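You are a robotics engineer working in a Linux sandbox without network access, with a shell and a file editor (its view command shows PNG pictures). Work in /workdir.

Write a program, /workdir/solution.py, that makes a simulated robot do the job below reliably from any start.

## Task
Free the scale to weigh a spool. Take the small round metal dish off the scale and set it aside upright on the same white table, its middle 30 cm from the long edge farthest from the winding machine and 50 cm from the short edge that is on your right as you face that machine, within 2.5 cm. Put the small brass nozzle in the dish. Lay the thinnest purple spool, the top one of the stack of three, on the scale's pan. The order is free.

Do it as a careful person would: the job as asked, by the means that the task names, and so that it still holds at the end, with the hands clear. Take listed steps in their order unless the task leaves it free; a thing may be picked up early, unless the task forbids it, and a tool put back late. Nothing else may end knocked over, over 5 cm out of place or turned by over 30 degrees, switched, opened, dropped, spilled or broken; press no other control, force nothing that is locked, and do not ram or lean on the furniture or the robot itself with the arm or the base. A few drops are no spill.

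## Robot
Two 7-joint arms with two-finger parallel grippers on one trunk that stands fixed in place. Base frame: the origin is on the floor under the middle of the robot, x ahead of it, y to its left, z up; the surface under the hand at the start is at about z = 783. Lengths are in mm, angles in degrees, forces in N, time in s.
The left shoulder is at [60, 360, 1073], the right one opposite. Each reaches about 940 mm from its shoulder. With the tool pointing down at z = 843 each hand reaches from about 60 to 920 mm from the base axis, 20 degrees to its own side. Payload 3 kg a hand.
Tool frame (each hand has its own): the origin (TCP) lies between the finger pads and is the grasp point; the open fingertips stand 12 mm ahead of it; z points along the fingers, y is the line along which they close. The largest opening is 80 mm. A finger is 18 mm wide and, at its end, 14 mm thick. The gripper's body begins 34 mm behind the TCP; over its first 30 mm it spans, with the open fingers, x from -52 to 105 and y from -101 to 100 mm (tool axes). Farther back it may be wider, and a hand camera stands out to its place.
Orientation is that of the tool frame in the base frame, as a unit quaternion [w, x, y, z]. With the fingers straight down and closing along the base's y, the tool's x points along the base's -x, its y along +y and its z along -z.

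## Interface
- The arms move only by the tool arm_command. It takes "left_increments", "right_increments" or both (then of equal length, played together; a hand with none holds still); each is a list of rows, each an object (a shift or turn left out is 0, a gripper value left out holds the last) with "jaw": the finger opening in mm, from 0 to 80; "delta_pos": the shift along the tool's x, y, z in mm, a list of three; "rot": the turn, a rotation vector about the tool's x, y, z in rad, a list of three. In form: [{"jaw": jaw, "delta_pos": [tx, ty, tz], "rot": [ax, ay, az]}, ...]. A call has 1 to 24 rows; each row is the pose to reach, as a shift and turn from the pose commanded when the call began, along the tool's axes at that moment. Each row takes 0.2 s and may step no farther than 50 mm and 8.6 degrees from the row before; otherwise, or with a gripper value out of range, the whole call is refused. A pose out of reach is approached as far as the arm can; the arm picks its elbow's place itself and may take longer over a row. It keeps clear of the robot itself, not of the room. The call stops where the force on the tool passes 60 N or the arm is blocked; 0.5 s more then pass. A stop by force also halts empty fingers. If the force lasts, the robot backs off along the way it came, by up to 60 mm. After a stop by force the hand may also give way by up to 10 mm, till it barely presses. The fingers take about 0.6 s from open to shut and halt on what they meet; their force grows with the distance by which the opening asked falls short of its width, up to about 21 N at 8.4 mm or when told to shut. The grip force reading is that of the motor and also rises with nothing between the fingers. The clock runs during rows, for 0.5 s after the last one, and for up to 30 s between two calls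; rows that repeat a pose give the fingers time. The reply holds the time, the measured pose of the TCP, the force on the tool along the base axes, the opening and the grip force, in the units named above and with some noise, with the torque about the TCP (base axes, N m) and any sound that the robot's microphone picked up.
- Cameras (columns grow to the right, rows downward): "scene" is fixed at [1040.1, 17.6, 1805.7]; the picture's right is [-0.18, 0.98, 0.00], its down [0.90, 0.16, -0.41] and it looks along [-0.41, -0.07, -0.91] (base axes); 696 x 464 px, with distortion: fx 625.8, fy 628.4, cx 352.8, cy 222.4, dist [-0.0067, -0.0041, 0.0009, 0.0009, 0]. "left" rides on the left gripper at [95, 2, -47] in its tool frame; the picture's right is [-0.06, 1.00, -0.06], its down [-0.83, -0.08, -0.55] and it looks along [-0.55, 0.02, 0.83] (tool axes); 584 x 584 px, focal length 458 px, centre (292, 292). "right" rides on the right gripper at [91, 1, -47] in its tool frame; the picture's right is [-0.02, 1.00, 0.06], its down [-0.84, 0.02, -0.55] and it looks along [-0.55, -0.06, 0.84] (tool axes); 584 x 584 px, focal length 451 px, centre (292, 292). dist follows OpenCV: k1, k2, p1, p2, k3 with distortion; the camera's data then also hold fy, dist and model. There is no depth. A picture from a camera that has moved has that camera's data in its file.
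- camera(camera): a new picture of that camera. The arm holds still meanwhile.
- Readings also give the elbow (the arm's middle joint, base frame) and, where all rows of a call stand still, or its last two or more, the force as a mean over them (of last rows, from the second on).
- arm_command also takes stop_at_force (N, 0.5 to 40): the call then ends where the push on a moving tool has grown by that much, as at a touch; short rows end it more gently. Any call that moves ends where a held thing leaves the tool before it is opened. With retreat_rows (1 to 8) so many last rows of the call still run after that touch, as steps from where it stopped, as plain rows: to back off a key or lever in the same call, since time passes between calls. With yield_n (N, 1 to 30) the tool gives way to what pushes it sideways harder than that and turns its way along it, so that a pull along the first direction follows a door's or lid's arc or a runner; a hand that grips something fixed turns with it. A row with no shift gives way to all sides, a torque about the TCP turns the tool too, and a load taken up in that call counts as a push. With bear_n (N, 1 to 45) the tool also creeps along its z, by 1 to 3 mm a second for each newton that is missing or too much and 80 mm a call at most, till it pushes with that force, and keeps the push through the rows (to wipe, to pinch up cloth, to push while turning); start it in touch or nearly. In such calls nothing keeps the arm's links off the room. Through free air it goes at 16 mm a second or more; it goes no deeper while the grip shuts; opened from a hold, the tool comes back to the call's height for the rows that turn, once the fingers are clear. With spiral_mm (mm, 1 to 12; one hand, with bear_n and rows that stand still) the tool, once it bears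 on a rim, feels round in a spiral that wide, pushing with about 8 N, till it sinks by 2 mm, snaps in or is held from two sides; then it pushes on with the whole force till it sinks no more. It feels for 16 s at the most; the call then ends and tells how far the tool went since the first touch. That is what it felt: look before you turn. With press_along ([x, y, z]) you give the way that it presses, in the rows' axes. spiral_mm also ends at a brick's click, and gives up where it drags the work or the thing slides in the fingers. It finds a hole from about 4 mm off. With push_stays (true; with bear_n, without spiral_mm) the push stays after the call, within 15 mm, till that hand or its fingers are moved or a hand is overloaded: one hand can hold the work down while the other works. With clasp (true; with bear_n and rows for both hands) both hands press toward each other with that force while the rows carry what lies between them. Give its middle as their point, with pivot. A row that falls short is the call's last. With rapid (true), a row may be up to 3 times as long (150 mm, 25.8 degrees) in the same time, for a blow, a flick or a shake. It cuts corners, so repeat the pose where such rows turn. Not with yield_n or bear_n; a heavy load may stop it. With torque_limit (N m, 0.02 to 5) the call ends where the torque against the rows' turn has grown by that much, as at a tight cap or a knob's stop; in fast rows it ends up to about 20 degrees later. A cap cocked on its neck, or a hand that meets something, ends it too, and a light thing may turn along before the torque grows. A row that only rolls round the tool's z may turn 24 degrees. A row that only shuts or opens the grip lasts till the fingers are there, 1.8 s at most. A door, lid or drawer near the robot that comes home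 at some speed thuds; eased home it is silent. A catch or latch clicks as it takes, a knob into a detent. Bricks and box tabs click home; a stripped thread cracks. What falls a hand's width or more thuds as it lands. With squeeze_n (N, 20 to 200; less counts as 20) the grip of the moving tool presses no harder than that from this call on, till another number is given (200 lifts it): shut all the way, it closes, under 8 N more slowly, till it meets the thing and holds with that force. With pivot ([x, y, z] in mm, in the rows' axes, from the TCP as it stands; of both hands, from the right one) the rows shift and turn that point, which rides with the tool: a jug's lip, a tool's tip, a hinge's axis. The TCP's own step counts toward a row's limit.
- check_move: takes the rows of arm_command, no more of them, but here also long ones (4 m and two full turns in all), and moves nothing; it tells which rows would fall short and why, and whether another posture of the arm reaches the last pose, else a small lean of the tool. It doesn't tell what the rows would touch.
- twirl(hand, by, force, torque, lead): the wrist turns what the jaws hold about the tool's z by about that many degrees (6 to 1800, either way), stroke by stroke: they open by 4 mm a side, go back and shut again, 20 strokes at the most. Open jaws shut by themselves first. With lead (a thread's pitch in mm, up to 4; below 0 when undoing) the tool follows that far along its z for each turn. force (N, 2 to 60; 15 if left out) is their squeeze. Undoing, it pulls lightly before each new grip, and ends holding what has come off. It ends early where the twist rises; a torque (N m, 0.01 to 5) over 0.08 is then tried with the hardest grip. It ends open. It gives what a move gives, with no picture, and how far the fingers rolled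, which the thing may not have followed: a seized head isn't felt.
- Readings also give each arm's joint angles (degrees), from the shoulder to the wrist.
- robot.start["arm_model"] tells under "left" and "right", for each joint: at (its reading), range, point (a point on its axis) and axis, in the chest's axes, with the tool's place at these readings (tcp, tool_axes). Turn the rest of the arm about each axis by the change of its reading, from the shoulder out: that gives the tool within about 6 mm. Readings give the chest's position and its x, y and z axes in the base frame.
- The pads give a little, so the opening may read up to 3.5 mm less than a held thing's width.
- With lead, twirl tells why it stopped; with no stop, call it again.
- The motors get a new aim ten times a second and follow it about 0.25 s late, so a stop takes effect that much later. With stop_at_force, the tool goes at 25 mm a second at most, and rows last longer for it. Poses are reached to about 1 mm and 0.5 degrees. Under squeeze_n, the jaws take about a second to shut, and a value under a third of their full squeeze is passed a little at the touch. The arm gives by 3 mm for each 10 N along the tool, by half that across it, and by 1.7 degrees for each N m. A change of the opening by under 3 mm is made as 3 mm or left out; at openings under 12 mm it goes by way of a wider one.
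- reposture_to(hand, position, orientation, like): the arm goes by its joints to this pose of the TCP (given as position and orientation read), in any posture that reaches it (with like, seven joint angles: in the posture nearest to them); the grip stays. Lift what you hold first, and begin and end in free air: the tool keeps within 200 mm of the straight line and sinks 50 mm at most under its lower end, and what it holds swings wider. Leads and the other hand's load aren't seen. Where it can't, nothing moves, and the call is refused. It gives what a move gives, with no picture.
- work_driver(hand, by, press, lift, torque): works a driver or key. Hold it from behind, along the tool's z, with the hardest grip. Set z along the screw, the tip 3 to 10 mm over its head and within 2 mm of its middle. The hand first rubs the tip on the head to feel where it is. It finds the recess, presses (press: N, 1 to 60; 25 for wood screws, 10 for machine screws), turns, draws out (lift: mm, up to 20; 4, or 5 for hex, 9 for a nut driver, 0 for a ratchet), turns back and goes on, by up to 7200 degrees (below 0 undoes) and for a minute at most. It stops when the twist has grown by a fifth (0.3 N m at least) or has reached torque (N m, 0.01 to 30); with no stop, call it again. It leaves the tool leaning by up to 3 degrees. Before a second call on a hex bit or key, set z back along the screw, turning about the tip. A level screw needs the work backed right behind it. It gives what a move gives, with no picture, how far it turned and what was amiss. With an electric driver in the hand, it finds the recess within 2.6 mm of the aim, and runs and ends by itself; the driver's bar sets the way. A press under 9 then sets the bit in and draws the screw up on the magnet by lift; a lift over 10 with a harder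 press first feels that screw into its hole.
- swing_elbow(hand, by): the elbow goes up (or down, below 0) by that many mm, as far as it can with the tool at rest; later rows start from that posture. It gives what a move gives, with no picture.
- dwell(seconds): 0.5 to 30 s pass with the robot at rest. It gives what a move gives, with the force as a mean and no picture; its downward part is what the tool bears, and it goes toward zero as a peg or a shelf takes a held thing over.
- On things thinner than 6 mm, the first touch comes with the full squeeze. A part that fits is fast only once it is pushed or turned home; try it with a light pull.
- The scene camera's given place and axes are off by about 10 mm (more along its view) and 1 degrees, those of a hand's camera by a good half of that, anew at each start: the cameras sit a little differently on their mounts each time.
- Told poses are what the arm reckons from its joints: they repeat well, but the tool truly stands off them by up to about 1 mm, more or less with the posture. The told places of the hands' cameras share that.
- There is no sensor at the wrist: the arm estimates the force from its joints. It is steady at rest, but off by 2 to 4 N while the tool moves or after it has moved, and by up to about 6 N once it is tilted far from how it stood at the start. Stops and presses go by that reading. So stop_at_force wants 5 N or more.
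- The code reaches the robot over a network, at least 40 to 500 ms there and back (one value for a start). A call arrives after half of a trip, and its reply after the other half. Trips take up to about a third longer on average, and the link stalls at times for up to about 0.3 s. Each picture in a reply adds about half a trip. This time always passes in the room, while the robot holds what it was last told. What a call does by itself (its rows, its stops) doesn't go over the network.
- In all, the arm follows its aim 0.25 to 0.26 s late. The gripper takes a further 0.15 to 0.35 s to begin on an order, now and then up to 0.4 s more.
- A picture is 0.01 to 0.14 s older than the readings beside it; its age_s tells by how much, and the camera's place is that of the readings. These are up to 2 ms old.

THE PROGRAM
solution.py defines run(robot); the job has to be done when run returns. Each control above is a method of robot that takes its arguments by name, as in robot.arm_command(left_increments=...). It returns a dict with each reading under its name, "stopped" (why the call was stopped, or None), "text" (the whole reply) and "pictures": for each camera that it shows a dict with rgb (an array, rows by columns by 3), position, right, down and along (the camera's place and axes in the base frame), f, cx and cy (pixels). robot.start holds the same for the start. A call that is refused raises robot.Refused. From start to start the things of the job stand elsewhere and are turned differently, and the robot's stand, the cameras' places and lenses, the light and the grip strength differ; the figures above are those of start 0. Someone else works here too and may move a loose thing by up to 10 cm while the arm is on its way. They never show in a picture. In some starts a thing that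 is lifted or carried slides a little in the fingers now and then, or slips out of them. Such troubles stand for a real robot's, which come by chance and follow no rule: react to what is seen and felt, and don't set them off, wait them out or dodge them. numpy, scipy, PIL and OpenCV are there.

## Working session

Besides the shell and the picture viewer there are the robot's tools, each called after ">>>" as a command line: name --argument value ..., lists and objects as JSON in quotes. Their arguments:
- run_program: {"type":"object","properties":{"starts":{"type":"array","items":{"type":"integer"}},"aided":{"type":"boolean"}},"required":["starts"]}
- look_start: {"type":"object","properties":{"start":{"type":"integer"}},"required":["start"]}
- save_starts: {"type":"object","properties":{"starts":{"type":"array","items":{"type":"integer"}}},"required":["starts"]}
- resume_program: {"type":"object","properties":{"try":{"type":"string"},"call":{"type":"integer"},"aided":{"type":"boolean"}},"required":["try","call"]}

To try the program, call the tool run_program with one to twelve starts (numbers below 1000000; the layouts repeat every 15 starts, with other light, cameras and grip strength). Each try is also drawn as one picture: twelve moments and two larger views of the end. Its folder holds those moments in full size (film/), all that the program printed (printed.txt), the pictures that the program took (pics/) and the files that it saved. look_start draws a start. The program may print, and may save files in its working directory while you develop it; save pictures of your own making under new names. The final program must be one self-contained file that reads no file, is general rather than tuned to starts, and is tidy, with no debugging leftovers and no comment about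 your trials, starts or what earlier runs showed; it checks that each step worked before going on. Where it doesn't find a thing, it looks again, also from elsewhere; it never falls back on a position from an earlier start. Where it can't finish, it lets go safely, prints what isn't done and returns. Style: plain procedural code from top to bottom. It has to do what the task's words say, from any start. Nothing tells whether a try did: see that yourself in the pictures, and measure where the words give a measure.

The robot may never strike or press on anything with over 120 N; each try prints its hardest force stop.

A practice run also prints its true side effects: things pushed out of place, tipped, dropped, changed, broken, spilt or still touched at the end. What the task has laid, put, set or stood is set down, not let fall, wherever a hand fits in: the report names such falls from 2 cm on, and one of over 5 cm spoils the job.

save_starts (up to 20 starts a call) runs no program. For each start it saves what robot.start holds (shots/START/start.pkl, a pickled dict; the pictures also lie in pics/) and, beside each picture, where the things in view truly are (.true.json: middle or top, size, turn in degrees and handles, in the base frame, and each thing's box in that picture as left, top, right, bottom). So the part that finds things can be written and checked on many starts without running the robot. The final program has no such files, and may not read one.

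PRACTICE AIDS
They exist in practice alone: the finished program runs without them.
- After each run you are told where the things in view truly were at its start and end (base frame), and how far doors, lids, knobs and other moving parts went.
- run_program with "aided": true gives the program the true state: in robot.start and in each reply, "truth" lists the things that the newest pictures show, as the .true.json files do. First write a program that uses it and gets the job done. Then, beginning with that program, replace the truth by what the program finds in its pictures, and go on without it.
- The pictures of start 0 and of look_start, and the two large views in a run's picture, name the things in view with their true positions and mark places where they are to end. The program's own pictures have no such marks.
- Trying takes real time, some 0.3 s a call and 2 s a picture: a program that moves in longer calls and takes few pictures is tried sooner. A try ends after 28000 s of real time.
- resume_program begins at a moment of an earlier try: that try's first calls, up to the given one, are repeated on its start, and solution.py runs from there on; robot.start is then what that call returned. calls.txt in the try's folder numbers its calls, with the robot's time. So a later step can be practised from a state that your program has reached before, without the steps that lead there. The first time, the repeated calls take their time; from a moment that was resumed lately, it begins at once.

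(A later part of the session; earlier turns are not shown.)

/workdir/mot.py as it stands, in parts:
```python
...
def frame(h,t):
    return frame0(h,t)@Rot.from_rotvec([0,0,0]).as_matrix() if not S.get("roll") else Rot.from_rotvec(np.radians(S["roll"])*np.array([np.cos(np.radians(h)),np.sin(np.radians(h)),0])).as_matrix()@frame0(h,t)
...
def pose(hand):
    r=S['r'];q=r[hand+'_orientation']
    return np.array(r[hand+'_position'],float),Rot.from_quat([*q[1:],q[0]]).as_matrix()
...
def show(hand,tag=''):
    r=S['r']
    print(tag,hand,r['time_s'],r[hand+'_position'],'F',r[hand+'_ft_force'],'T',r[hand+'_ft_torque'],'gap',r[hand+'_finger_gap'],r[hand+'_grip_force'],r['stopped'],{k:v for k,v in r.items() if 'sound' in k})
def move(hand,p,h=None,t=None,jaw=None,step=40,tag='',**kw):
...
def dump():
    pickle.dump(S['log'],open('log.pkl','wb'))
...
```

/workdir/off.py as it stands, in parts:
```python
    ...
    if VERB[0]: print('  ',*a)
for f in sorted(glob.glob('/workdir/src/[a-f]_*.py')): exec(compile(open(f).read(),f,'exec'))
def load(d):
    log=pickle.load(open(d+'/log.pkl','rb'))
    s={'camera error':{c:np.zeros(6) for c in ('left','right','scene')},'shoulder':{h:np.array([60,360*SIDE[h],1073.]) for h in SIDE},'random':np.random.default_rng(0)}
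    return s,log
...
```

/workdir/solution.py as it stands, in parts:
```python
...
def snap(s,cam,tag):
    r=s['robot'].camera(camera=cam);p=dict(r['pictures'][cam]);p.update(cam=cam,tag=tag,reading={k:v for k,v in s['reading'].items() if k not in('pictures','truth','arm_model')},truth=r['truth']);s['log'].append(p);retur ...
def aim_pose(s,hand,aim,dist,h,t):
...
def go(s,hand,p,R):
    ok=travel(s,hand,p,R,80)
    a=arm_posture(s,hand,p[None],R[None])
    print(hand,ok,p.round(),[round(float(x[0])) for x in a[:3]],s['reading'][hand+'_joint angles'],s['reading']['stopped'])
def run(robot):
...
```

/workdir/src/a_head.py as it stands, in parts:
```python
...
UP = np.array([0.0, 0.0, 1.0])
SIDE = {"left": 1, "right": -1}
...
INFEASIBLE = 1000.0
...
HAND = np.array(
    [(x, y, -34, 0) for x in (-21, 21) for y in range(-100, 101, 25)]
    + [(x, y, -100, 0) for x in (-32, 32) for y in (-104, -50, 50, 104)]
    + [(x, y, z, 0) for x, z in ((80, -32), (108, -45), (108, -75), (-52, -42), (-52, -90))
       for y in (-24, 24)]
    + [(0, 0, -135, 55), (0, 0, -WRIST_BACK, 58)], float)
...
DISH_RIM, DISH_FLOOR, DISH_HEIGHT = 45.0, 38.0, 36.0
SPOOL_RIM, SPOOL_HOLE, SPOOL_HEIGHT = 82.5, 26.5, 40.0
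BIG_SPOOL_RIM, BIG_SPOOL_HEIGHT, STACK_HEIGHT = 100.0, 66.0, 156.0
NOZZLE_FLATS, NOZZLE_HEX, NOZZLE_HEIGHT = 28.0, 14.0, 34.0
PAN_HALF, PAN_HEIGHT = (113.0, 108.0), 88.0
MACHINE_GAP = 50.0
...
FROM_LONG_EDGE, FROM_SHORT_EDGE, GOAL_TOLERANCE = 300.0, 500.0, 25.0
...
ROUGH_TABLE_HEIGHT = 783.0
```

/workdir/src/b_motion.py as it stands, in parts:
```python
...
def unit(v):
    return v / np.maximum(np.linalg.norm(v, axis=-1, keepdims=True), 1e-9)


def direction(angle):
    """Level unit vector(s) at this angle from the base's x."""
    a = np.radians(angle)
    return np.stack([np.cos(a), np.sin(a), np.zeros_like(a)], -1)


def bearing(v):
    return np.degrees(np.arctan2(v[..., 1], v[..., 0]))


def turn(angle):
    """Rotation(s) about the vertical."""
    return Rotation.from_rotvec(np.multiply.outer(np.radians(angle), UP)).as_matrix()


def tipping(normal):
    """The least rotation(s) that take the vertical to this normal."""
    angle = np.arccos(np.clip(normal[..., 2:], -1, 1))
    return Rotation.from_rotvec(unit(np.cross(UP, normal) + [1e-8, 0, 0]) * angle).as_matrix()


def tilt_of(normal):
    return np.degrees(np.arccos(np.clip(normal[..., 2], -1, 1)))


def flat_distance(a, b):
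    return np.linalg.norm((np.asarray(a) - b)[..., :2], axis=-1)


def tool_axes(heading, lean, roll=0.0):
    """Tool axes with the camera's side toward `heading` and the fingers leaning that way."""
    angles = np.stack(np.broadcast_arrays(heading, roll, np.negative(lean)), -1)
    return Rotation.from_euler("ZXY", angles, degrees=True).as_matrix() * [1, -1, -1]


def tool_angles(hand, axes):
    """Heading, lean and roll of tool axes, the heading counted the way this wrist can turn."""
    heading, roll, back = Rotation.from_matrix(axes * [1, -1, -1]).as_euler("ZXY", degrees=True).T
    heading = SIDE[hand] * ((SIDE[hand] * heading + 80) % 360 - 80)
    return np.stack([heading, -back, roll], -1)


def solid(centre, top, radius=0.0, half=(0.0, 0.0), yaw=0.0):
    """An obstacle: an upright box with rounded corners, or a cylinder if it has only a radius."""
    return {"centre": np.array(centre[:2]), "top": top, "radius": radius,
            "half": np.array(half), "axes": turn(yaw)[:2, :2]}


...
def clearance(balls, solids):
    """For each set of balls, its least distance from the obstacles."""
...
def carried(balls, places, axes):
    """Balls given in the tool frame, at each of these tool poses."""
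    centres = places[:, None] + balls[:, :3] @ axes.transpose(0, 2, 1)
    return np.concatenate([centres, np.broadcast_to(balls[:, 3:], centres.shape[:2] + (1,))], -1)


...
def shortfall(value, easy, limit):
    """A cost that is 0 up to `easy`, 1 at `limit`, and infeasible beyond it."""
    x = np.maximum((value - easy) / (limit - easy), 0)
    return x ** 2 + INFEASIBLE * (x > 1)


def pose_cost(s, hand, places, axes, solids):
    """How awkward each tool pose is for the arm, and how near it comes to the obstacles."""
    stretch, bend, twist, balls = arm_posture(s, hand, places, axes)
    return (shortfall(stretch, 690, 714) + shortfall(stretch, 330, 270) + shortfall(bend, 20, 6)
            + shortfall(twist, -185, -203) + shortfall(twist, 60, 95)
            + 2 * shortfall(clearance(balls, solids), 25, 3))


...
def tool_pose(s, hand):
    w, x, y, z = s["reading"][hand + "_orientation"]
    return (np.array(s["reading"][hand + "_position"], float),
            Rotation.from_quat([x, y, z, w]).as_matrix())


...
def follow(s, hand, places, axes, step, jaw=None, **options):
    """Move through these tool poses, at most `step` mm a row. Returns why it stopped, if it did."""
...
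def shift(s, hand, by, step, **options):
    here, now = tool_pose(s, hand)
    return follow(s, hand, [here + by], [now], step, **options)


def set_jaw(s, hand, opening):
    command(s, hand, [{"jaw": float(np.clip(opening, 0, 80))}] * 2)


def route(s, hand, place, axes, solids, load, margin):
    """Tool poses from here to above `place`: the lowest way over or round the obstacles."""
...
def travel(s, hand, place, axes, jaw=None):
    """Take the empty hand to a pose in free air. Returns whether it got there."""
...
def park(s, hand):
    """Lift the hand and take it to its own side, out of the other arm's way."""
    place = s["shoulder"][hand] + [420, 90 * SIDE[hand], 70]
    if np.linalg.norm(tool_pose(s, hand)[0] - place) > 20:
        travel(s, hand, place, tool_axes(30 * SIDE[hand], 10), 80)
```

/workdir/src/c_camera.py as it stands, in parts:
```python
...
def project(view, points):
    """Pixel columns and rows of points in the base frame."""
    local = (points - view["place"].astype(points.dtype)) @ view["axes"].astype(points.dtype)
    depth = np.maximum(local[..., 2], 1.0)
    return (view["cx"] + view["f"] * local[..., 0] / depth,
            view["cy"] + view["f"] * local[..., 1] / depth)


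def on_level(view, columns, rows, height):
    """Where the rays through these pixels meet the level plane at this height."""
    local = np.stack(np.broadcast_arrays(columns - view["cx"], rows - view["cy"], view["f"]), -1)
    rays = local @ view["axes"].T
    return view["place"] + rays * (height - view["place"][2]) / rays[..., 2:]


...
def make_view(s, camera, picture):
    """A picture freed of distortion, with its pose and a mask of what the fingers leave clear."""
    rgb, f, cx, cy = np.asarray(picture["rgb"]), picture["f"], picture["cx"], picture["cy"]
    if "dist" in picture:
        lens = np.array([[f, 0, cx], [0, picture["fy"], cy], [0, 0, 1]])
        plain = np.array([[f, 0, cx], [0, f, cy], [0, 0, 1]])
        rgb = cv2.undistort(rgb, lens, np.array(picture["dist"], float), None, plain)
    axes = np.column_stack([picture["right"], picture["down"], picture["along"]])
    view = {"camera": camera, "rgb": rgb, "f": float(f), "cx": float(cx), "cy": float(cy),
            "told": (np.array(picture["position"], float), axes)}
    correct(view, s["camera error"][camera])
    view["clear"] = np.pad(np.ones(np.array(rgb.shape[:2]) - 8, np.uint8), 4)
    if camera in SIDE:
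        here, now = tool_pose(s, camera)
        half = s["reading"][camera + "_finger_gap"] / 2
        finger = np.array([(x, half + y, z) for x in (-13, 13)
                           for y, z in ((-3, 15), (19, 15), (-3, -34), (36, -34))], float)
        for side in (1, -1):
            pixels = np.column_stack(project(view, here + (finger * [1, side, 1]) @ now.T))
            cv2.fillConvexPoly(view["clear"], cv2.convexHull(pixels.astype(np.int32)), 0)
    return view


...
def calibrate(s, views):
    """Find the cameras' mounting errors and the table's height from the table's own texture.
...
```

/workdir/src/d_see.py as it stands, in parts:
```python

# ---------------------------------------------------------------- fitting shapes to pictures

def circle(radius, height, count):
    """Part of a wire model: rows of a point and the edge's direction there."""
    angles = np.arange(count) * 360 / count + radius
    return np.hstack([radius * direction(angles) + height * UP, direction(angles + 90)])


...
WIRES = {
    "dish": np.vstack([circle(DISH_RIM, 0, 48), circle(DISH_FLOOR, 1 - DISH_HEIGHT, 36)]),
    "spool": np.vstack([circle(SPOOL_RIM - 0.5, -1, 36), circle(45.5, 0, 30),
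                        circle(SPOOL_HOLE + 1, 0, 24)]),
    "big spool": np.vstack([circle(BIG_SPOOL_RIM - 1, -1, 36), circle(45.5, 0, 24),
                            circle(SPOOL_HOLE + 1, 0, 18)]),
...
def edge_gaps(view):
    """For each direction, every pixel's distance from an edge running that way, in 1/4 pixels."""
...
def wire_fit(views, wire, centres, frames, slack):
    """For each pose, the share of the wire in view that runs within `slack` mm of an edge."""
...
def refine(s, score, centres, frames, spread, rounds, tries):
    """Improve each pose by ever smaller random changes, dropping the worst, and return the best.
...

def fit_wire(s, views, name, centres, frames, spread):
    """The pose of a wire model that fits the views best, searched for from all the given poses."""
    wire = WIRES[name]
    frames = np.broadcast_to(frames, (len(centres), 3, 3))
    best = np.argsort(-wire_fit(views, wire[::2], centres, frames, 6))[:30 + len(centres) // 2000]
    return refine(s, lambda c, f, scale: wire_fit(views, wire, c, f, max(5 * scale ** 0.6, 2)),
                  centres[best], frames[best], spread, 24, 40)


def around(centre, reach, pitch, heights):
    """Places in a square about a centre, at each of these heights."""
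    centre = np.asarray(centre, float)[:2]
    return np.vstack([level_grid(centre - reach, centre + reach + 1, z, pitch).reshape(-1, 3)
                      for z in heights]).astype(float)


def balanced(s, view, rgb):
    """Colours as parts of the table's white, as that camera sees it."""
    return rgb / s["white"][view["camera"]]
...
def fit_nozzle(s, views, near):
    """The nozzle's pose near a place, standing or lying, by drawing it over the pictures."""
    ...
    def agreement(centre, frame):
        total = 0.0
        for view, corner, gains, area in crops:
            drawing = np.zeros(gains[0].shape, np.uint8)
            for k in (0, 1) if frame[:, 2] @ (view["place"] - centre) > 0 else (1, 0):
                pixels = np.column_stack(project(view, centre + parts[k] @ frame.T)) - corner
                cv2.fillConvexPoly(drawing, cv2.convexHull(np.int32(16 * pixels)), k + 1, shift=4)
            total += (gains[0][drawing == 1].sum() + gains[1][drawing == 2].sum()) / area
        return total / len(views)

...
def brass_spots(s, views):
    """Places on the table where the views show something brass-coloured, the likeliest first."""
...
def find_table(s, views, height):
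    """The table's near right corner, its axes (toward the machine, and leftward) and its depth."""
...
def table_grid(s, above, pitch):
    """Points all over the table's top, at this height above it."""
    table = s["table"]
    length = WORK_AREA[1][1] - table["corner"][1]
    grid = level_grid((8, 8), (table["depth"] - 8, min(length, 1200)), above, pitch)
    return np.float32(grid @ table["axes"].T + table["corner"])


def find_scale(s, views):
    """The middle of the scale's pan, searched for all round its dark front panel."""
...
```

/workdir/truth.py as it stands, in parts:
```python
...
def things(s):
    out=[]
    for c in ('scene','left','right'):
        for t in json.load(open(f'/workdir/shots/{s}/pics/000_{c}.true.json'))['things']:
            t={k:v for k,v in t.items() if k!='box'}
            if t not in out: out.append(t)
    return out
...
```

```bash
cd /workdir && python3 - <<'E'
import re
p='src/d_see.py';t=open(p).read()
a=t.index('def fit_wire');b=t.index('def around')
t=t[:a]+'''def fit_wire(s, views, name, centres, frames, spread):
    """The pose of a wire model that fits the views best, searched for from all the given poses."""
    taken = [s[other]["centre"] for other in ("spool", "stack", "big spool")
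             if other != name and other in s]

    def score(centres, frames, scale):
        wire = WIRES[name][::2] if scale > 1 else WIRES[name]
        fits = wire_fit(views, wire, centres, frames, max(5 * scale ** 0.6, 1.8))
        for centre in taken:
            fits[np.linalg.norm(centres - centre, axis=1) < 22] = 0
        return fits

    frames = np.broadcast_to(frames, (len(centres), 3, 3))
    best = np.argsort(-score(centres, frames, 1.4))[:30 + len(centres) // 2000]
    return refine(s, score, centres[best], frames[best], spread, 24, 40)


'''+t[b:]
open(p,'w').write(t)
p='src/b_motion.py';t=open(p).read()
t=t.replace('[420, 90 * SIDE[hand], 70]','[370, 190 * SIDE[hand], 70]').replace('tool_axes(30 * SIDE[hand], 10)','tool_axes(45 * SIDE[hand], 10)')
open(p,'w').write(t)
E
cat > src/e_look.py <<'E'


# ---------------------------------------------------------------- what stands where

def level(s):
    return s["table"]["corner"][2]


def as_solid(s, name):
    """The upright cylinder that holds one of the three things, however it lies."""
    thing = s[name]
    radius, height = SIZES[name]
    normal = thing["axes"][:, 2]
    if name == "nozzle":
        return solid(thing["centre"] + 10 * normal, thing["centre"][2] + height - NOZZLE_HEX / 2, radius)
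    top = thing["centre"][2] + radius * np.hypot(*normal[:2]) + height * max(-normal[2], 0)
    return solid(thing["centre"] - height / 2 * normal, top, radius)


def obstacles(s, without=None):
    """All that is known to be in the way. Before the survey, that is all the room over the table."""
    if "scale" not in s:
        return [solid((0, 0), ROUGH_TABLE_HEIGHT + STACK_HEIGHT + 20, 5000)]
    table, pan, axes = s["table"], s["scale"]["centre"], s["scale"]["axes"]
    wall = table["corner"] + table["axes"][:, 0] * (table["depth"] + MACHINE_GAP + 500)
    solids = [solid((0, 0), level(s), 5000),
              solid(wall, np.inf, 0, (500, 3000), table["yaw"]),
              solid(pan, pan[2], 5, PAN_HALF, bearing(axes[:, 0])),
              solid(pan - 135 * axes[:, 1], pan[2] - 15, 0, (118, 20), bearing(axes[:, 0])),
              solid(pan - 170 * axes[:, 1], pan[2] - 36, 0, (118, 17), bearing(axes[:, 0]))]
    if "stack" in s:
        solids += [solid(s["stack"]["centre"], s["stack"]["centre"][2], SPOOL_RIM + 10),
                   solid(s["stack"]["centre"], level(s) + BIG_SPOOL_HEIGHT, BIG_SPOOL_RIM + 18)]
    if "big spool" in s:
        solids.append(solid(s["big spool"]["centre"], s["big spool"]["centre"][2], BIG_SPOOL_RIM + 2))
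    return solids + [as_solid(s, name) for name in SIZES if name in s and name != without]


def dish_spot(s):
    return s["table"]["corner"] + s["table"]["axes"] @ [FROM_LONG_EDGE, FROM_SHORT_EDGE, 0]


def within_pan(s, place):
    """How far inside the pan's outline a place lies."""
    return np.min(PAN_HALF - np.abs((place - s["scale"]["centre"]) @ s["scale"]["axes"])[..., :2], -1)


def in_place(s, name):
    """Whether a thing, as last seen, is where the job wants it."""
    if name not in s or not s[name]["seen"]:
        return False
    centre, tilt = s[name]["centre"], tilt_of(s[name]["axes"][:, 2])
    if name == "dish":
        return (flat_distance(centre, dish_spot(s)) < GOAL_TOLERANCE - 7 and tilt < 5
                and abs(centre[2] - DISH_HEIGHT - level(s)) < 8)
    if name == "spool":
        return (within_pan(s, centre) > SPOOL_RIM and tilt < 5
                and abs(centre[2] - SPOOL_HEIGHT - s["scale"]["centre"][2]) < 8)
    return "dish" in s and flat_distance(centre, s["dish"]["centre"]) < DISH_FLOOR - 6


# ---------------------------------------------------------------- looking

def use(s, hand):
    """Make this the working hand, and park the other."""
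    if s["hand"] != hand:
        park(s, s["hand"])
        s["hand"] = hand


def sweep(s, stations, spread=0.0):
    """Pictures from a list of stations; with `spread`, from that much higher and farther out."""
    views = []
    for hand, x, y, distance, heading, lean in stations:
        use(s, hand)
        axes = tool_axes(SIDE[hand] * heading, lean)
        lens, along = s["mount"][hand]
        aim = np.array([x - spread / 2, y + np.sign(y) * spread, ROUGH_TABLE_HEIGHT])
        travel(s, hand, aim - axes @ (lens + (distance + spread) * along), axes, 80)
        views.append(take(s, hand))
    return views


def close_looks(s, aim, distance, sides=(-0.24, 0.24)):
    """Pictures of a place from above, taken side by side by the hand that gets there best."""
    options = np.array(list(itertools.product((0, 20, 40, 70), (20, 26, 32, 38, 44), (0, 30, 60, 100))))
    plans = []
    for hand in SIDE:
        out = bearing(aim - s["shoulder"][hand])
        axes = tool_axes(out + SIDE[hand] * options[:, 0], options[:, 1])
        lens, along = s["mount"][hand]
        places = [aim - axes @ (lens + distance * (along + [0, side, 0])) - options[:, 2:] * direction(out)
                  for side in sides]
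        cost = (np.max([pose_cost(s, hand, p, axes, obstacles(s)) for p in places], 0)
                + np.abs(options - [0, 32, 0]) @ [0.01, 0.03, 0.02] + 0.8 * (hand != s["hand"]))
        k = cost.argmin()
        plans.append((cost[k], hand, [p[k] for p in places], axes[k]))
    _, hand, places, axes = min(plans, key=lambda plan: plan[0])
    use(s, hand)
    views = []
    for place in places:
        travel(s, hand, place, axes, 80)
        views.append(take(s, hand))
    return views


def rest_heights(s, name):
    """The heights that a thing's top has when it lies flat on the table, the pan or the stack."""
    stack = s["stack"]["centre"][2] if "stack" in s else level(s) + STACK_HEIGHT - SPOOL_HEIGHT
    supports = [level(s), s["scale"]["centre"][2]] + [stack] * (name == "spool")
    return np.array(supports) + SIZES[name][1]


def find_anywhere(s, views, name):
    """The best match for a thing over the whole table, or None."""
    if name == "nozzle":
        found = [fit_nozzle(s, [view for view in views if shows(view, spot)], spot)
                 for spot in brass_spots(s, views)]
        return max(found, key=lambda nozzle: nozzle["fit"], default=None)
    centres = np.vstack([table_grid(s, top - level(s), 6).reshape(-1, 3) for top in rest_heights(s, name)])
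    return fit_wire(s, views, name, centres, np.eye(3), (3, 4, 4, 0, 0.01))


def find_near(s, views, name, aim):
    """The best match for a thing near a place: lying flat if that fits, or else at any tilt."""
    if name == "nozzle":
        return find_anywhere(s, views, name)
    tops = rest_heights(s, name)
    thing = fit_wire(s, views, name, around(aim, 130, 5, tops), np.eye(3), (2.5, 3, 0, 0, 0.01))
    count = 3000 if thing["fit"] > SURE_FIT else 300000
    centres = thing["centre"] + s["random"].normal(size=(count, 3)) * 3
    normals = unit(UP + s["random"].normal(size=(count, 3)) * 0.1)
    if thing["fit"] <= SURE_FIT:
        wild = count - 3000
        centres[:wild] = s["random"].normal([*aim[:2], 0], [55, 55, 0], (wild, 3))
        centres[:wild, 2] = s["random"].uniform(level(s), tops.max() + 10, wild)
        normals[:wild] = unit(0.9 * UP + s["random"].normal(size=(wild, 3)) * 0.6)
    tilted = fit_wire(s, views, name, centres, tipping(normals), (3, 4, 5, 0, 0.01))
    DEV("fits", name, thing["centre"], round(thing["fit"], 2), tilted["centre"], round(tilted["fit"], 2), round(tilt_of(tilted["axes"][:, 2])))
    if tilted["fit"] > thing["fit"] + 0.04 and tilt_of(tilted["axes"][:, 2]) > 6:
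        return tilted
    nearest = tops[np.abs(tops - thing["centre"][2]).argmin()]
    if abs(nearest - thing["centre"][2]) < 7:
        thing["centre"][2] = (thing["centre"][2] + 2 * nearest) / 3
    return thing


def locate(s, name):
    """Look closely where a thing should be, and all over the table if it isn't there."""
    thing = s.get(name)
    if thing:
        thing["seen"] = False
    for attempt in range(7):
        if thing is None or attempt in (3, 5):
            thing = find_anywhere(s, sweep(s, OVERHEAD_STATIONS, 12 * attempt), name)
            if thing is None:
                continue
        aim = thing["centre"]
        wide = attempt in (1, 4, 6) and thing["fit"] < GOOD_FIT[name]
        views = close_looks(s, aim, LOOK_DISTANCE[name] + 90 * wide)
        found = find_near(s, views, name, aim)
        DEV("locate", name, attempt, found and (found["centre"], round(found["fit"], 2), round(tilt_of(found["axes"][:, 2])), round(found["size"], 3)), TRUE(name))
        if found and found["fit"] > GOOD_FIT[name] and flat_distance(found["centre"], aim) < 40:
            s[name] = dict(found, seen=True, views=views)
            return True
        thing = found if found and found["fit"] > 0.75 * GOOD_FIT[name] else dict(thing, fit=0)
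    return False


def survey(s):
    """Look the table over, calibrate the cameras, and find the table, the scale and the things."""
    views = [make_view(s, camera, picture) for camera, picture in s["reading"]["pictures"].items()]
    overhead = []
    for spread in (0, 60, 120):
        for hand in ("right", "left"):
            views += sweep(s, [(hand, x, SIDE[hand] * y, *rest) for x, y, *rest in SLANTED_STATIONS], spread)
            fresh = sweep(s, [station for station in OVERHEAD_STATIONS if station[0] == hand], spread)
            views, overhead = views + fresh, overhead + fresh
        height = calibrate(s, views)
        if height is None:
            continue
        for camera in s["camera error"]:
            pixels = np.vstack([v["rgb"][::4, ::4].reshape(-1, 3) for v in views if v["camera"] == camera])
            s["white"][camera] = np.median(pixels[pixels.min(1) >= np.median(pixels.min(1))], 0)
        s["table"] = find_table(s, overhead, height)
        scale = s["table"] and find_scale(s, overhead)
        if not scale or scale["fit"] < GOOD_FIT["scale"]:
            continue
        s["scale"] = scale
        spool = fit_wire(s, overhead, "spool", table_grid(s, STACK_HEIGHT, 6).reshape(-1, 3), np.eye(3),
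                         (3, 4, 0, 0, 0.01))
        DEV("survey", height, dish_spot(s), scale["centre"], round(scale["fit"], 2), spool["centre"], round(spool["fit"], 2))
        if spool["fit"] < GOOD_FIT["scale"]:
            del s["scale"]
            continue
        s["spool"] = dict(spool, seen=False)
        s["stack"] = {"centre": spool["centre"] - SPOOL_HEIGHT * UP}
        big = fit_wire(s, overhead, "big spool", table_grid(s, BIG_SPOOL_HEIGHT, 6).reshape(-1, 3),
                       np.eye(3), (3, 3, 0, 0, 0.01))
        DEV("big", big["centre"], round(big["fit"], 2))
        if big["fit"] > GOOD_FIT["big spool"]:
            s["big spool"] = big
        for name in ("dish", "nozzle"):
            thing = find_anywhere(s, overhead, name)
            if thing:
                s[name] = dict(thing, seen=False)
        return True
    return False


def still_there(s, hand, name, centre, axes):
    """Whether a new picture by this hand's camera shows the thing at that pose."""
    view = take(s, hand)
    if name == "nozzle":
        nozzle = fit_nozzle(s, [view], centre)
        DEV("still", name, round(nozzle["fit"], 2), nozzle["centre"] - centre, TRUE(name))
        return nozzle["fit"] > 0.3 and flat_distance(nozzle["centre"], centre) < 6
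    fit = wire_fit([view], WIRES[name], centre[None], axes[None] * s[name]["size"], 4.5)[0]
    DEV("still", name, round(fit, 2), centre, TRUE(name))
    return fit > 0.45
E
cat > src/f_task.py <<'E'


# ---------------------------------------------------------------- choosing a grip

def grips(s, name):
    """Ways to take a thing as it lies: tool places, tool axes, and what each costs."""
    thing = s[name]
    normal = thing["axes"][:, 2]
    if name == "nozzle":
        standing = tilt_of(normal) < 45
        square = (bearing(thing["axes"][:, 0]) + np.arange(0, 360, 60) if standing
                  else bearing(normal) + np.array([0, 180]))
        heading, askew, lean = np.array(list(itertools.product(square, (0, -8, 8), range(-20, 51, 5)))).T
        axes = tool_axes(heading + askew, lean)
        above = 12 * axes[:, 2, 2] * -1 + 9 * np.abs(axes[:, 2, 0]) - (5.0 if standing else 9.0)
        places = thing["centre"] + axes[:, :, 2] * (above / axes[:, 2, 2])[:, None]
        return places, axes, np.abs(lean - 5) / 30 + np.abs(askew) / 10
    depths, leans = ((13, 8), (-15, 0, 8, 16, 22, 28, 34, 40)) if name == "dish" else ((18, 9), range(-18, 25, 6))
    heading, side, lean, depth = np.array(list(itertools.product(range(0, 360, 15), (1, -1), leans, depths))).T
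    taper = (DISH_RIM - DISH_FLOOR) / DISH_HEIGHT if name == "dish" else 0
    radius = DISH_RIM - 0.5 if name == "dish" else (SPOOL_RIM + SPOOL_HOLE) / 2
    axes = tool_axes(heading, lean, -side * np.degrees(np.arctan(taper)))
    places = ((side * (radius * thing["size"] - taper * depth))[:, None] * direction(heading + 90.0)
              - depth[:, None] * UP)
    cost = (np.abs(lean) / 30 + (depths[0] - depth) / 8
            + shortfall(clearance(carried(HAND, places, axes), [solid((0, 0), 0, SIZES[name][0])]), 8, 3))
    return thing["centre"] + places @ tipping(normal).T, tipping(normal) @ axes, cost


def fingers(opening):
    """The fingers' outlines as points in the tool frame."""
    return np.array([(x, side * (opening / 2 + y), z, 0) for side in (1, -1) for x in (-9, 0, 9)
                     for y, z in ((0, 12), (7, 12), (14, 12), (20, -8), (25, -30))], float)


def clutter(s, name, points):
    """For each set of points, the share that lies on edges in the last pictures of a thing."""
    busy = 0.0
    for view in s[name]["views"]:
        column, row = (np.clip(p, 0, min(view["clear"].shape) - 1).astype(int) for p in project(view, points))
        busy = busy + ((edge_gaps(view).min(0)[row, column] < 20) | (view["clear"][row, column] == 0))
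    return busy.mean(-1) / len(s[name]["views"])


def destinations(s, name, aside):
    """Where a thing's centre may go, each with a cost: its goal, or else a spot to regrip it at."""
    centre, pan = s[name]["centre"], s["scale"]["centre"]
    radius, height = SIZES[name]
    if name == "spool":
        return [(pan + height * UP - back * unit(pan * [1, 1, 0]), back / 8) for back in (0, 8, 16)]
    if name == "dish":
        goals = [(dish_spot(s) + height * UP, 0)]
        spots = np.vstack([around(pan, 45, 45, [pan[2] + height]),
                           around(dish_spot(s), 30, 30, [level(s) + height])])
    else:
        goals = [] if aside else [(np.array([*s["dish"]["centre"][:2], centre[2] + 1]), 0)]
        spots = around(centre, 90, 30, [centre[2]])
        footprints = spots[:, None] + around((0, 0), 30, 10, [0])
        free = (clearance(np.insert(spots, 3, 0, axis=1)[:, None], obstacles(s, name)[1:]) > 45)
        spots = spots[free & (clutter(s, name, footprints) < 0.1) & (flat_distance(spots, dish_spot(s)) > 100)
                      & (within_table(s, spots) > 50)]
    reach = np.min([flat_distance(np.vstack([spots, centre]), shoulder) for shoulder in s["shoulder"].values()], 0)
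    order = [k for k in np.argsort(reach[:-1]) if aside or reach[k] < reach[-1] - 25][:4]
    return goals + [(spots[k], 30 + reach[k] / 100) for k in order]


def plan_move(s, name, aside):
    """The best hand, grip and set-down pose for a thing, or None if there is none."""
    thing, solids = s[name], obstacles(s, name)
    places, axes, cost = grips(s, name)
    tips = carried(fingers(OPENING[name]), places, axes)
    cost = cost + np.maximum(4 - clearance(tips, solids[1:]), 0)
    if name == "nozzle":
        cost = cost + 12 * clutter(s, name, carried(fingers(OPENING[name] + 4) * [1.3, 1, 0, 0], places, axes)[..., :3])
    upright = np.eye(3) if name == "nozzle" else tipping(thing["axes"][:, 2]).T
    spins = turn(np.arange(0, 360, 15.0)) @ upright
    best = {"cost": INFEASIBLE}
    for hand in SIDE:
        taking = (cost + pose_cost(s, hand, places, axes, solids) + 0.5 * (hand != s["hand"])
                  + 0.3 * pose_cost(s, hand, places + 40 * UP, axes, solids))
        usable = np.argsort(taking)[:min(150, np.sum(taking < INFEASIBLE))]
        grip, spin = np.repeat(usable, len(spins)), np.tile(spins, (len(usable), 1, 1))
        for target, extra in destinations(s, name, aside):
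            if not len(usable) or extra > best["cost"]:
                continue
            ends = target + (spin @ (places[grip] - thing["centre"])[..., None])[..., 0]
            end_axes = spin @ axes[grip]
            total = taking[grip] + extra
            if name == "nozzle" and not extra:
                # Leaning fingers need more of the dish's width: centre them, and lean little.
                ends = ends + 18 * end_axes[:, :, 2] * [1, 1, 0]
                total = total + shortfall(tilt_of(-end_axes[:, :, 2]), 8, 21)
            swing = np.abs(tool_angles(hand, end_axes) - tool_angles(hand, axes[grip]))[:, 0]
            total = total + pose_cost(s, hand, ends, end_axes, solids) + swing / 150
            k = total.argmin()
            if total[k] < best["cost"]:
                best = {"cost": total[k], "hand": hand, "grip": (places[grip[k]], axes[grip[k]]),
                        "end": (ends[k], end_axes[k]), "into dish": name == "nozzle" and not extra}
    DEV("plan", name, round(best["cost"], 2), "hand" in best and (best["hand"], best["grip"][0], tool_angles(best["hand"], best["grip"][1]), best["end"][0], tool_angles(best["hand"], best["end"][1])))
    return best if "hand" in best else None


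# ---------------------------------------------------------------- taking and setting down

def gap_fits(s, hand, name):
    low, high = HELD_GAP[name]
    return low <= s["reading"][hand + "_finger_gap"] <= high


def withdraw(s, hand, opening):
    """Open the fingers that far and draw them back along their length."""
    set_jaw(s, hand, opening)
    s["holding"] = None
    shift(s, hand, -55 * tool_pose(s, hand)[1][:, 2], 7)


def grasp(s, hand, name, place, axes):
    """Close in on a thing, seeing on the way that it is still there, and grip it."""
    thing, along = s[name], axes[:, 2]
    if not travel(s, hand, place - 70 * along, axes, OPENING[name]):
        return False
    for short in (APPROACH[name], 0):
        for _ in range(2):
            if not follow(s, hand, [place - short * along], [axes], 4, stop_at_force=8):
                break
        arrived = np.linalg.norm(tool_pose(s, hand)[0] - place + short * along) < 4
        if not (arrived and still_there(s, hand, name, thing["centre"], thing["axes"])):
            follow(s, hand, [place - 70 * along], [axes], 12)
            return False
    set_jaw(s, hand, 0)
    DEV("gripped", name, s["reading"][hand + "_finger_gap"], s["reading"][hand + "_grip_force"])
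    if not gap_fits(s, hand, name):
        withdraw(s, hand, OPENING[name])
        return False
    s["holding"] = hand
    return True


def carry(s, hand, name, load, place, axes):
    """Carry the held thing low to above a pose. Returns whether it is still held there."""
    solids = obstacles(s, name) + [solid((0, 0), level(s) + LOW_THINGS, 5000)]
    places, turns = route(s, hand, place, axes, solids, load, CARRY_MARGIN[name])
    stopped = follow(s, hand, places[:1], turns[:1], 6) or follow(s, hand, places, turns, 16)
    DEV("carried", name, stopped, s["reading"][hand + "_finger_gap"], s["reading"][hand + "_grip_force"], tool_pose(s, hand)[0], s["reading"][hand + "_joint angles"])
    return not stopped and gap_fits(s, hand, name)


def lower(s, hand, place):
    """Let the held thing down toward a place till it is felt to bear on something."""
    axes = tool_pose(s, hand)[1]
    if tool_pose(s, hand)[0][2] > place[2] + 14:
        follow(s, hand, [place + 10 * UP], [axes], 3.5, stop_at_force=7)
    for _ in range(3):
        before = tool_pose(s, hand)[0][2]
        stopped = follow(s, hand, [place - 3 * UP], [axes], 1.5, stop_at_force=7)
        now = tool_pose(s, hand)[0][2]
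        DEV("lowered", round(now - place[2], 1), bool(stopped), s["reading"][hand + "_ft_force"], s["reading"][hand + "_finger_gap"])
        if not stopped or now < place[2] + 3 or now > before - 4:
            break


def move_thing(s, name, aside=False):
    """One try at taking a thing that has just been located to its place."""
    plan = plan_move(s, name, aside)
    if plan is None:
        return
    hand, thing = plan["hand"], s[name]
    use(s, hand)
    thing["seen"] = False
    if not grasp(s, hand, name, *plan["grip"]):
        return
    start, start_axes = tool_pose(s, hand)
    in_hand = (thing["centre"] - start) @ start_axes
    radius, height = SIZES[name]
    if name == "nozzle":
        foot = circle(radius + 10, level(s) - thing["centre"][2], 8)[:, :3]
    else:
        foot = np.vstack([circle(r, -height, 16) for r in (radius, radius / 2)])[:, :3] @ thing["axes"].T
    load = np.insert(in_hand + foot @ start_axes, 3, 0, axis=1)
    end = plan["end"]
    held = carry(s, hand, name, load, *end)
    if held and plan["into dish"] and not still_there(s, hand, "dish", s["dish"]["centre"], s["dish"]["axes"]):
        s["dish"]["seen"] = False
        end = start, start_axes
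        held = carry(s, hand, name, load, *end)
    here, now = tool_pose(s, hand)
    if held:
        lower(s, hand, end[0])
    elif gap_fits(s, hand, name) and "left the tool" not in str(s["reading"]["stopped"]):
        lower(s, hand, here - (carried(load, here[None], now[None])[0, :, 2].min() - level(s)) * UP)
    here, now = tool_pose(s, hand)
    thing["centre"], thing["axes"] = here + now @ in_hand, now @ start_axes.T @ thing["axes"]
    gap = s["reading"][hand + "_finger_gap"]
    withdraw(s, hand, gap + 6 if name == "nozzle" else OPENING[name])


# ---------------------------------------------------------------- the job

def settle(s, name):
    """Look at a thing and move it till it is seen in its place. Returns whether it had to move."""
    for tries in range(MOST_TRIES + 1):
        if name != "dish" and not ready_for(s, name):
            break
        if not locate(s, name) or in_place(s, name) or tries == MOST_TRIES:
            break
        if name == "dish" and "nozzle" in s and flat_distance(s["nozzle"]["centre"], dish_spot(s)) < 70 \
                and locate(s, "nozzle") and not in_place(s, "nozzle"):
            move_thing(s, "nozzle", aside=True)
        else:
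            move_thing(s, name)
    return tries > 0


def ready_for(s, name):
    """The nozzle needs the dish at its spot, and the spool needs it off the pan."""
    if name == "nozzle":
        return in_place(s, "dish")
    return "dish" in s and within_pan(s, s["dish"]["centre"]) < -DISH_RIM


def run(robot):
    start = robot.start
    s = {"robot": robot, "reading": start, "hand": "right", "holding": None, "white": {},
         "camera error": {camera: np.zeros(6) for camera in ("left", "right", "scene")},
         "random": np.random.default_rng(0), "shoulder": {}, "mount": {}}
    for hand in SIDE:
        here, now = tool_pose(s, hand)
        picture = start["pictures"][hand]
        s["mount"][hand] = (picture["position"] - here) @ now, picture["along"] @ now
        s["shoulder"][hand] = (np.array(start["arm_model"][hand]["point"][0]) @ start["chest axes"]
                               + start["chest position"])
    try:
        if survey(s):
            # The last round only looks: it ends the job when it finds nothing left to move.
            for _ in range(MOST_ROUNDS):
                if not any([settle(s, name) for name in STEPS]):
                    break
    except robot.Refused as refusal:
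        print("A move was refused:", refusal)
    try:
        if s["holding"]:
            here = tool_pose(s, s["holding"])[0]
            lower(s, s["holding"], np.array([*here[:2], level(s) + 15]))
            withdraw(s, s["holding"], s["reading"][s["holding"] + "_finger_gap"] + 20)
        park(s, s["hand"])
    except robot.Refused as refusal:
        print("The hand could not be taken clear:", refusal)
    for name, step in STEPS.items():
        print("Done:" if in_place(s, name) else "Not done:", step)
E
cat >> src/a_head.py <<'E'

# Survey pictures: (hand,) the place looked at, the distance, and the tool's heading and lean.
SLANTED_STATIONS = [(600, 300, 400, 120, 0), (600, 300, 330, 60, 10)]
OVERHEAD_STATIONS = [
    ("right", 540, -200, 480, 0, 30), ("right", 480, -500, 520, 20, 30),
    ("right", 770, -480, 520, 20, 32), ("right", 770, -250, 500, 0, 32),
    ("left", 540, 330, 480, 10, 30), ("left", 600, 100, 520, 0, 30),
    ("left", 790, 50, 500, 0, 34), ("left", 790, 260, 480, 10, 34)]

# How each thing is looked at and handled.
STEPS = {"dish": "the dish set aside at its spot on the table",
         "spool": "the top spool laid on the scale's pan",
         "nozzle": "the nozzle put in the dish"}
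SIZES = {"dish": (DISH_RIM, DISH_HEIGHT), "spool": (SPOOL_RIM, SPOOL_HEIGHT),
         "nozzle": (18.0, NOZZLE_HEIGHT)}
LOOK_DISTANCE = {"dish": 250, "spool": 300, "nozzle": 230}
GOOD_FIT = {"dish": 0.68, "spool": 0.68, "nozzle": 0.4, "scale": 0.55, "big spool": 0.5}
SURE_FIT = 0.78
OPENING = {"dish": 22, "spool": 80, "nozzle": 46}
HELD_GAP = {"dish": (0, 6), "spool": (48, 66), "nozzle": (23, 37)}
APPROACH = {"dish": 42, "spool": 45, "nozzle": 45}
CARRY_MARGIN = {"dish": 14, "spool": 20, "nozzle": 12}
LOW_THINGS = 18.0
MOST_TRIES, MOST_ROUNDS = 6, 4
E
python3 - <<'E'
p='src/c_camera.py';t=open(p).read()
t=t.replace('''def on_level(''','''def shows(view, point):
    column, row = np.array(project(view, point)).astype(int)
    rows, columns = view["clear"].shape
    return 0 <= row < rows and 0 <= column < columns and view["clear"][row, column] > 0


def on_level(''')
open(p,'w').write(t)
p='src/e_look.py';t=open(p).read()
t=t.replace('''def in_place(''','''def within_table(s, place):
    """How far inside the table's long edges and its right edge a place lies."""
    ahead, leftward, _ = ((place - s["table"]["corner"]) @ s["table"]["axes"]).T
    return np.min([ahead, s["table"]["depth"] - ahead, leftward], 0)


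def in_place(''')
open(p,'w').write(t)
p='src/d_see.py';t=open(p).read()
t=t.replace("return total / len(views)","return total / max(len(views), 1)")
open(p,'w').write(t)
E
cat > src/dev.py <<'E'


# ---- development logging
import pickle, sys, traceback
np.set_printoptions(precision=1, suppress=True, linewidth=250, legacy='1.25')
_LOG, _LAST, _OUT = [], {}, []
def DEV(*a): _OUT.append('%3d %5.0f ' % (len(_LOG), _LAST.get('t', 0)) + ' '.join(str(x) for x in a).replace('array', ''))
def TRUE(name):
    n = {'dish': 'sample pan', 'spool': 'filament spool', 'nozzle': 'brass nozzle'}[name]
    return ''.join('TRUE %s %s' % (t['centre'], t['tilt']) for t in _LAST.get('truth') or [] if t['name'] == n and (name != 'spool' or max(t['size'][:2]) < 167 or t['tilt'] > 3))
_make_view, _command, _run = make_view, command, run
def make_view(s, camera, picture):
    f = sys._getframe(2); f2 = f.f_back
    _LOG.append({**picture, 'cam': camera, 'tag': 'survey' if 'scale' not in s else f.f_code.co_name + ':' + str(f.f_locals.get('name', f2.f_locals.get('name'))), 'truth': _LAST.get('truth') or [],
                 'reading': {k: v for k, v in s['reading'].items() if k not in ('pictures', 'truth', 'arm_model')},
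                 'state': pickle.loads(pickle.dumps({k: ({a: b for a, b in v.items() if a != 'views'} if isinstance(v, dict) else v) for k, v in s.items() if k not in ('robot', 'reading')}))})
    return _make_view(s, camera, picture)
def take(s, camera):
    r = s['robot'].camera(camera=camera); _LAST['truth'] = r.get('truth')
    return make_view(s, camera, r['pictures'][camera])
def command(s, hand, rows, **o):
    r = _command(s, hand, rows, **o); _LAST['t'] = s['reading']['time_s']
    snd = [l for l in s['reading']['text'].split('\n') if 'sound' in l or 'heard' in l or 'thud' in l]
    if (r and 'as much as was asked' not in r) or snd: DEV('STOP', sys._getframe(2).f_code.co_name, r and r[:90], snd, s['reading'][hand + '_position'])
    return r
def run(robot):
    _LAST['truth'] = robot.start.get('truth')
    try: _run(robot)
    finally:
        pickle.dump(_LOG, open('log.pkl', 'wb')); open('dev.txt', 'w').write('\n'.join(_OUT) + '\n')
E
cat > build.sh <<'E'
#!/bin/bash
# build.sh dev|final
cd /workdir
if [ "$1" = dev ]; then cat src/[a-f]_*.py src/dev.py $2 > solution.py; else cat src/[a-f]_*.py | grep -v '^ *DEV(' > solution.py; fi
python3 -c "import runpy; runpy.run_path('solution.py')" && wc -l solution.py
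E
chmod +x build.sh; ./build.sh dev; sed -i 's/^for f in sorted(glob/def TRUE(n): return ""\nfor f in sorted(glob/' off.py
```

```text
1179 solution.py
```

>>> run_program --starts '[0,4]' --aided true

```text
start 0: the program ran to its end; ended at 640 s after 363 calls; force stops 0; side effects: none; picture: runs/009_start0/film.png
truly, at the start (base frame, mm): sample pan middle [811.0, 167.0, 889.0], turned 130.0 degrees; weighing table top top [672.0, 60.0, 783.0], turned -88.0 degrees; brass nozzle middle [869.0, -293.0, 800.0], turned 30.0 degrees; filament spool middle [585.0, 140.0, 919.0], turned -22.0 degrees; counting scale pan top [880.0, 203.0, 871.0], turned -13.0 degrees; filament spool middle [585.0, 144.0, 874.0], turned -84.0 degrees; filament spool middle [590.0, 141.0, 816.0], turned -97.0 degrees; work order middle [554.0, 461.0, 783.0], its own corners [[438.0, 516.0, 783.0], [463.0, 371.0, 783.0], [670.0, 406.0, 783.0], [645.0, 552.0, 784.0]], 100% lying open; cleaning rag middle [535.0, -152.0, 784.0], its own corners [[444.0, -55.0, 784.0], [481.0, -269.0, 784.0], [620.0, -248.0, 784.0], [583.0, -34.0, 784.0]], 100% lying open
truly, at the end (base frame, mm): sample pan middle [672.0, -84.0, 801.0], turned 134.0 degrees; weighing table top top [672.0, 60.0, 783.0], turned -88.0 degrees; brass nozzle middle [674.0, -86.0, 804.0], turned 36.0 degrees; filament spool middle [585.0, 140.0, 919.0], turned -22.0 degrees; counting scale pan top [880.0, 203.0, 871.0], turned -13.0 degrees; work order middle [554.0, 461.0, 783.0], its own corners [[438.0, 516.0, 783.0], [463.0, 371.0, 783.0], [670.0, 406.0, 783.0], [645.0, 552.0, 784.0]], 100% lying open; filament spool middle [642.0, -438.0, 816.0], turned -88.0 degrees
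truly, parts that move: counting scale tare key slides from 0 (shut) to 2 (open) mm: -0 at the start, -0 to -0 on the way, -0 at the end
Done: the dish set aside at its spot on the table
Not done: the top spool laid on the scale's pan
Done: the nozzle put in the dish

start 4: the program ran to its end; ended at 620 s after 355 calls; force stops 0; side effects: none; picture: runs/009_start4/film.png
truly, at the start (base frame, mm): sample pan middle [923.0, 81.0, 892.0], turned -171.0 degrees; weighing table top top [671.0, -84.0, 786.0], turned -96.0 degrees; brass nozzle middle [749.0, -472.0, 803.0], turned 164.0 degrees; filament spool middle [588.0, -26.0, 922.0], turned -108.0 degrees; counting scale pan top [857.0, 24.0, 874.0], turned -9.0 degrees; filament spool middle [585.0, -21.0, 877.0], turned 64.0 degrees; cleaning rag middle [509.0, -277.0, 787.0], its own corners [[431.0, -169.0, 787.0], [441.0, -386.0, 787.0], [581.0, -383.0, 787.0], [571.0, -166.0, 787.0]], 100% lying open; filament spool middle [584.0, -6.0, 819.0], turned -115.0 degrees; marker pen middle [776.0, -335.0, 796.0], turned -69.0 degrees; work order middle [606.0, 329.0, 787.0], its own corners [[498.0, 398.0, 787.0], [504.0, 251.0, 787.0], [714.0, 260.0, 787.0], [708.0, 407.0, 788.0]], 100% lying open; filament spool middle [579.0, -574.0, 819.0], turned -96.0 degrees
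truly, at the end (base frame, mm): sample pan middle [656.0, -226.0, 804.0], turned -157.0 degrees; weighing table top top [671.0, -84.0, 786.0], turned -96.0 degrees; brass nozzle middle [653.0, -226.0, 807.0], turned 148.0 degrees; filament spool middle [591.0, -20.0, 922.0], turned -108.0 degrees; counting scale pan top [857.0, 24.0, 874.0], turned -9.0 degrees; filament spool middle [579.0, -574.0, 819.0], turned -96.0 degrees
truly, parts that move: counting scale tare key slides from 0 (shut) to 2 (open) mm: -0 at the start, -0 to -0 on the way, -0 at the end; line fifteen winder clamp lever turns from 0 (shut) to 70 (open) degrees: 0 at the start, 0 to 0 on the way, 0 at the end; line fifteen winder reset button slides from 0 (shut) to 4 (open) mm: -0 at the start, -0 to -0 on the way, -0 at the end
Done: the dish set aside at its spot on the table
Not done: the top spool laid on the scale's pan
Done: the nozzle put in the dish
```

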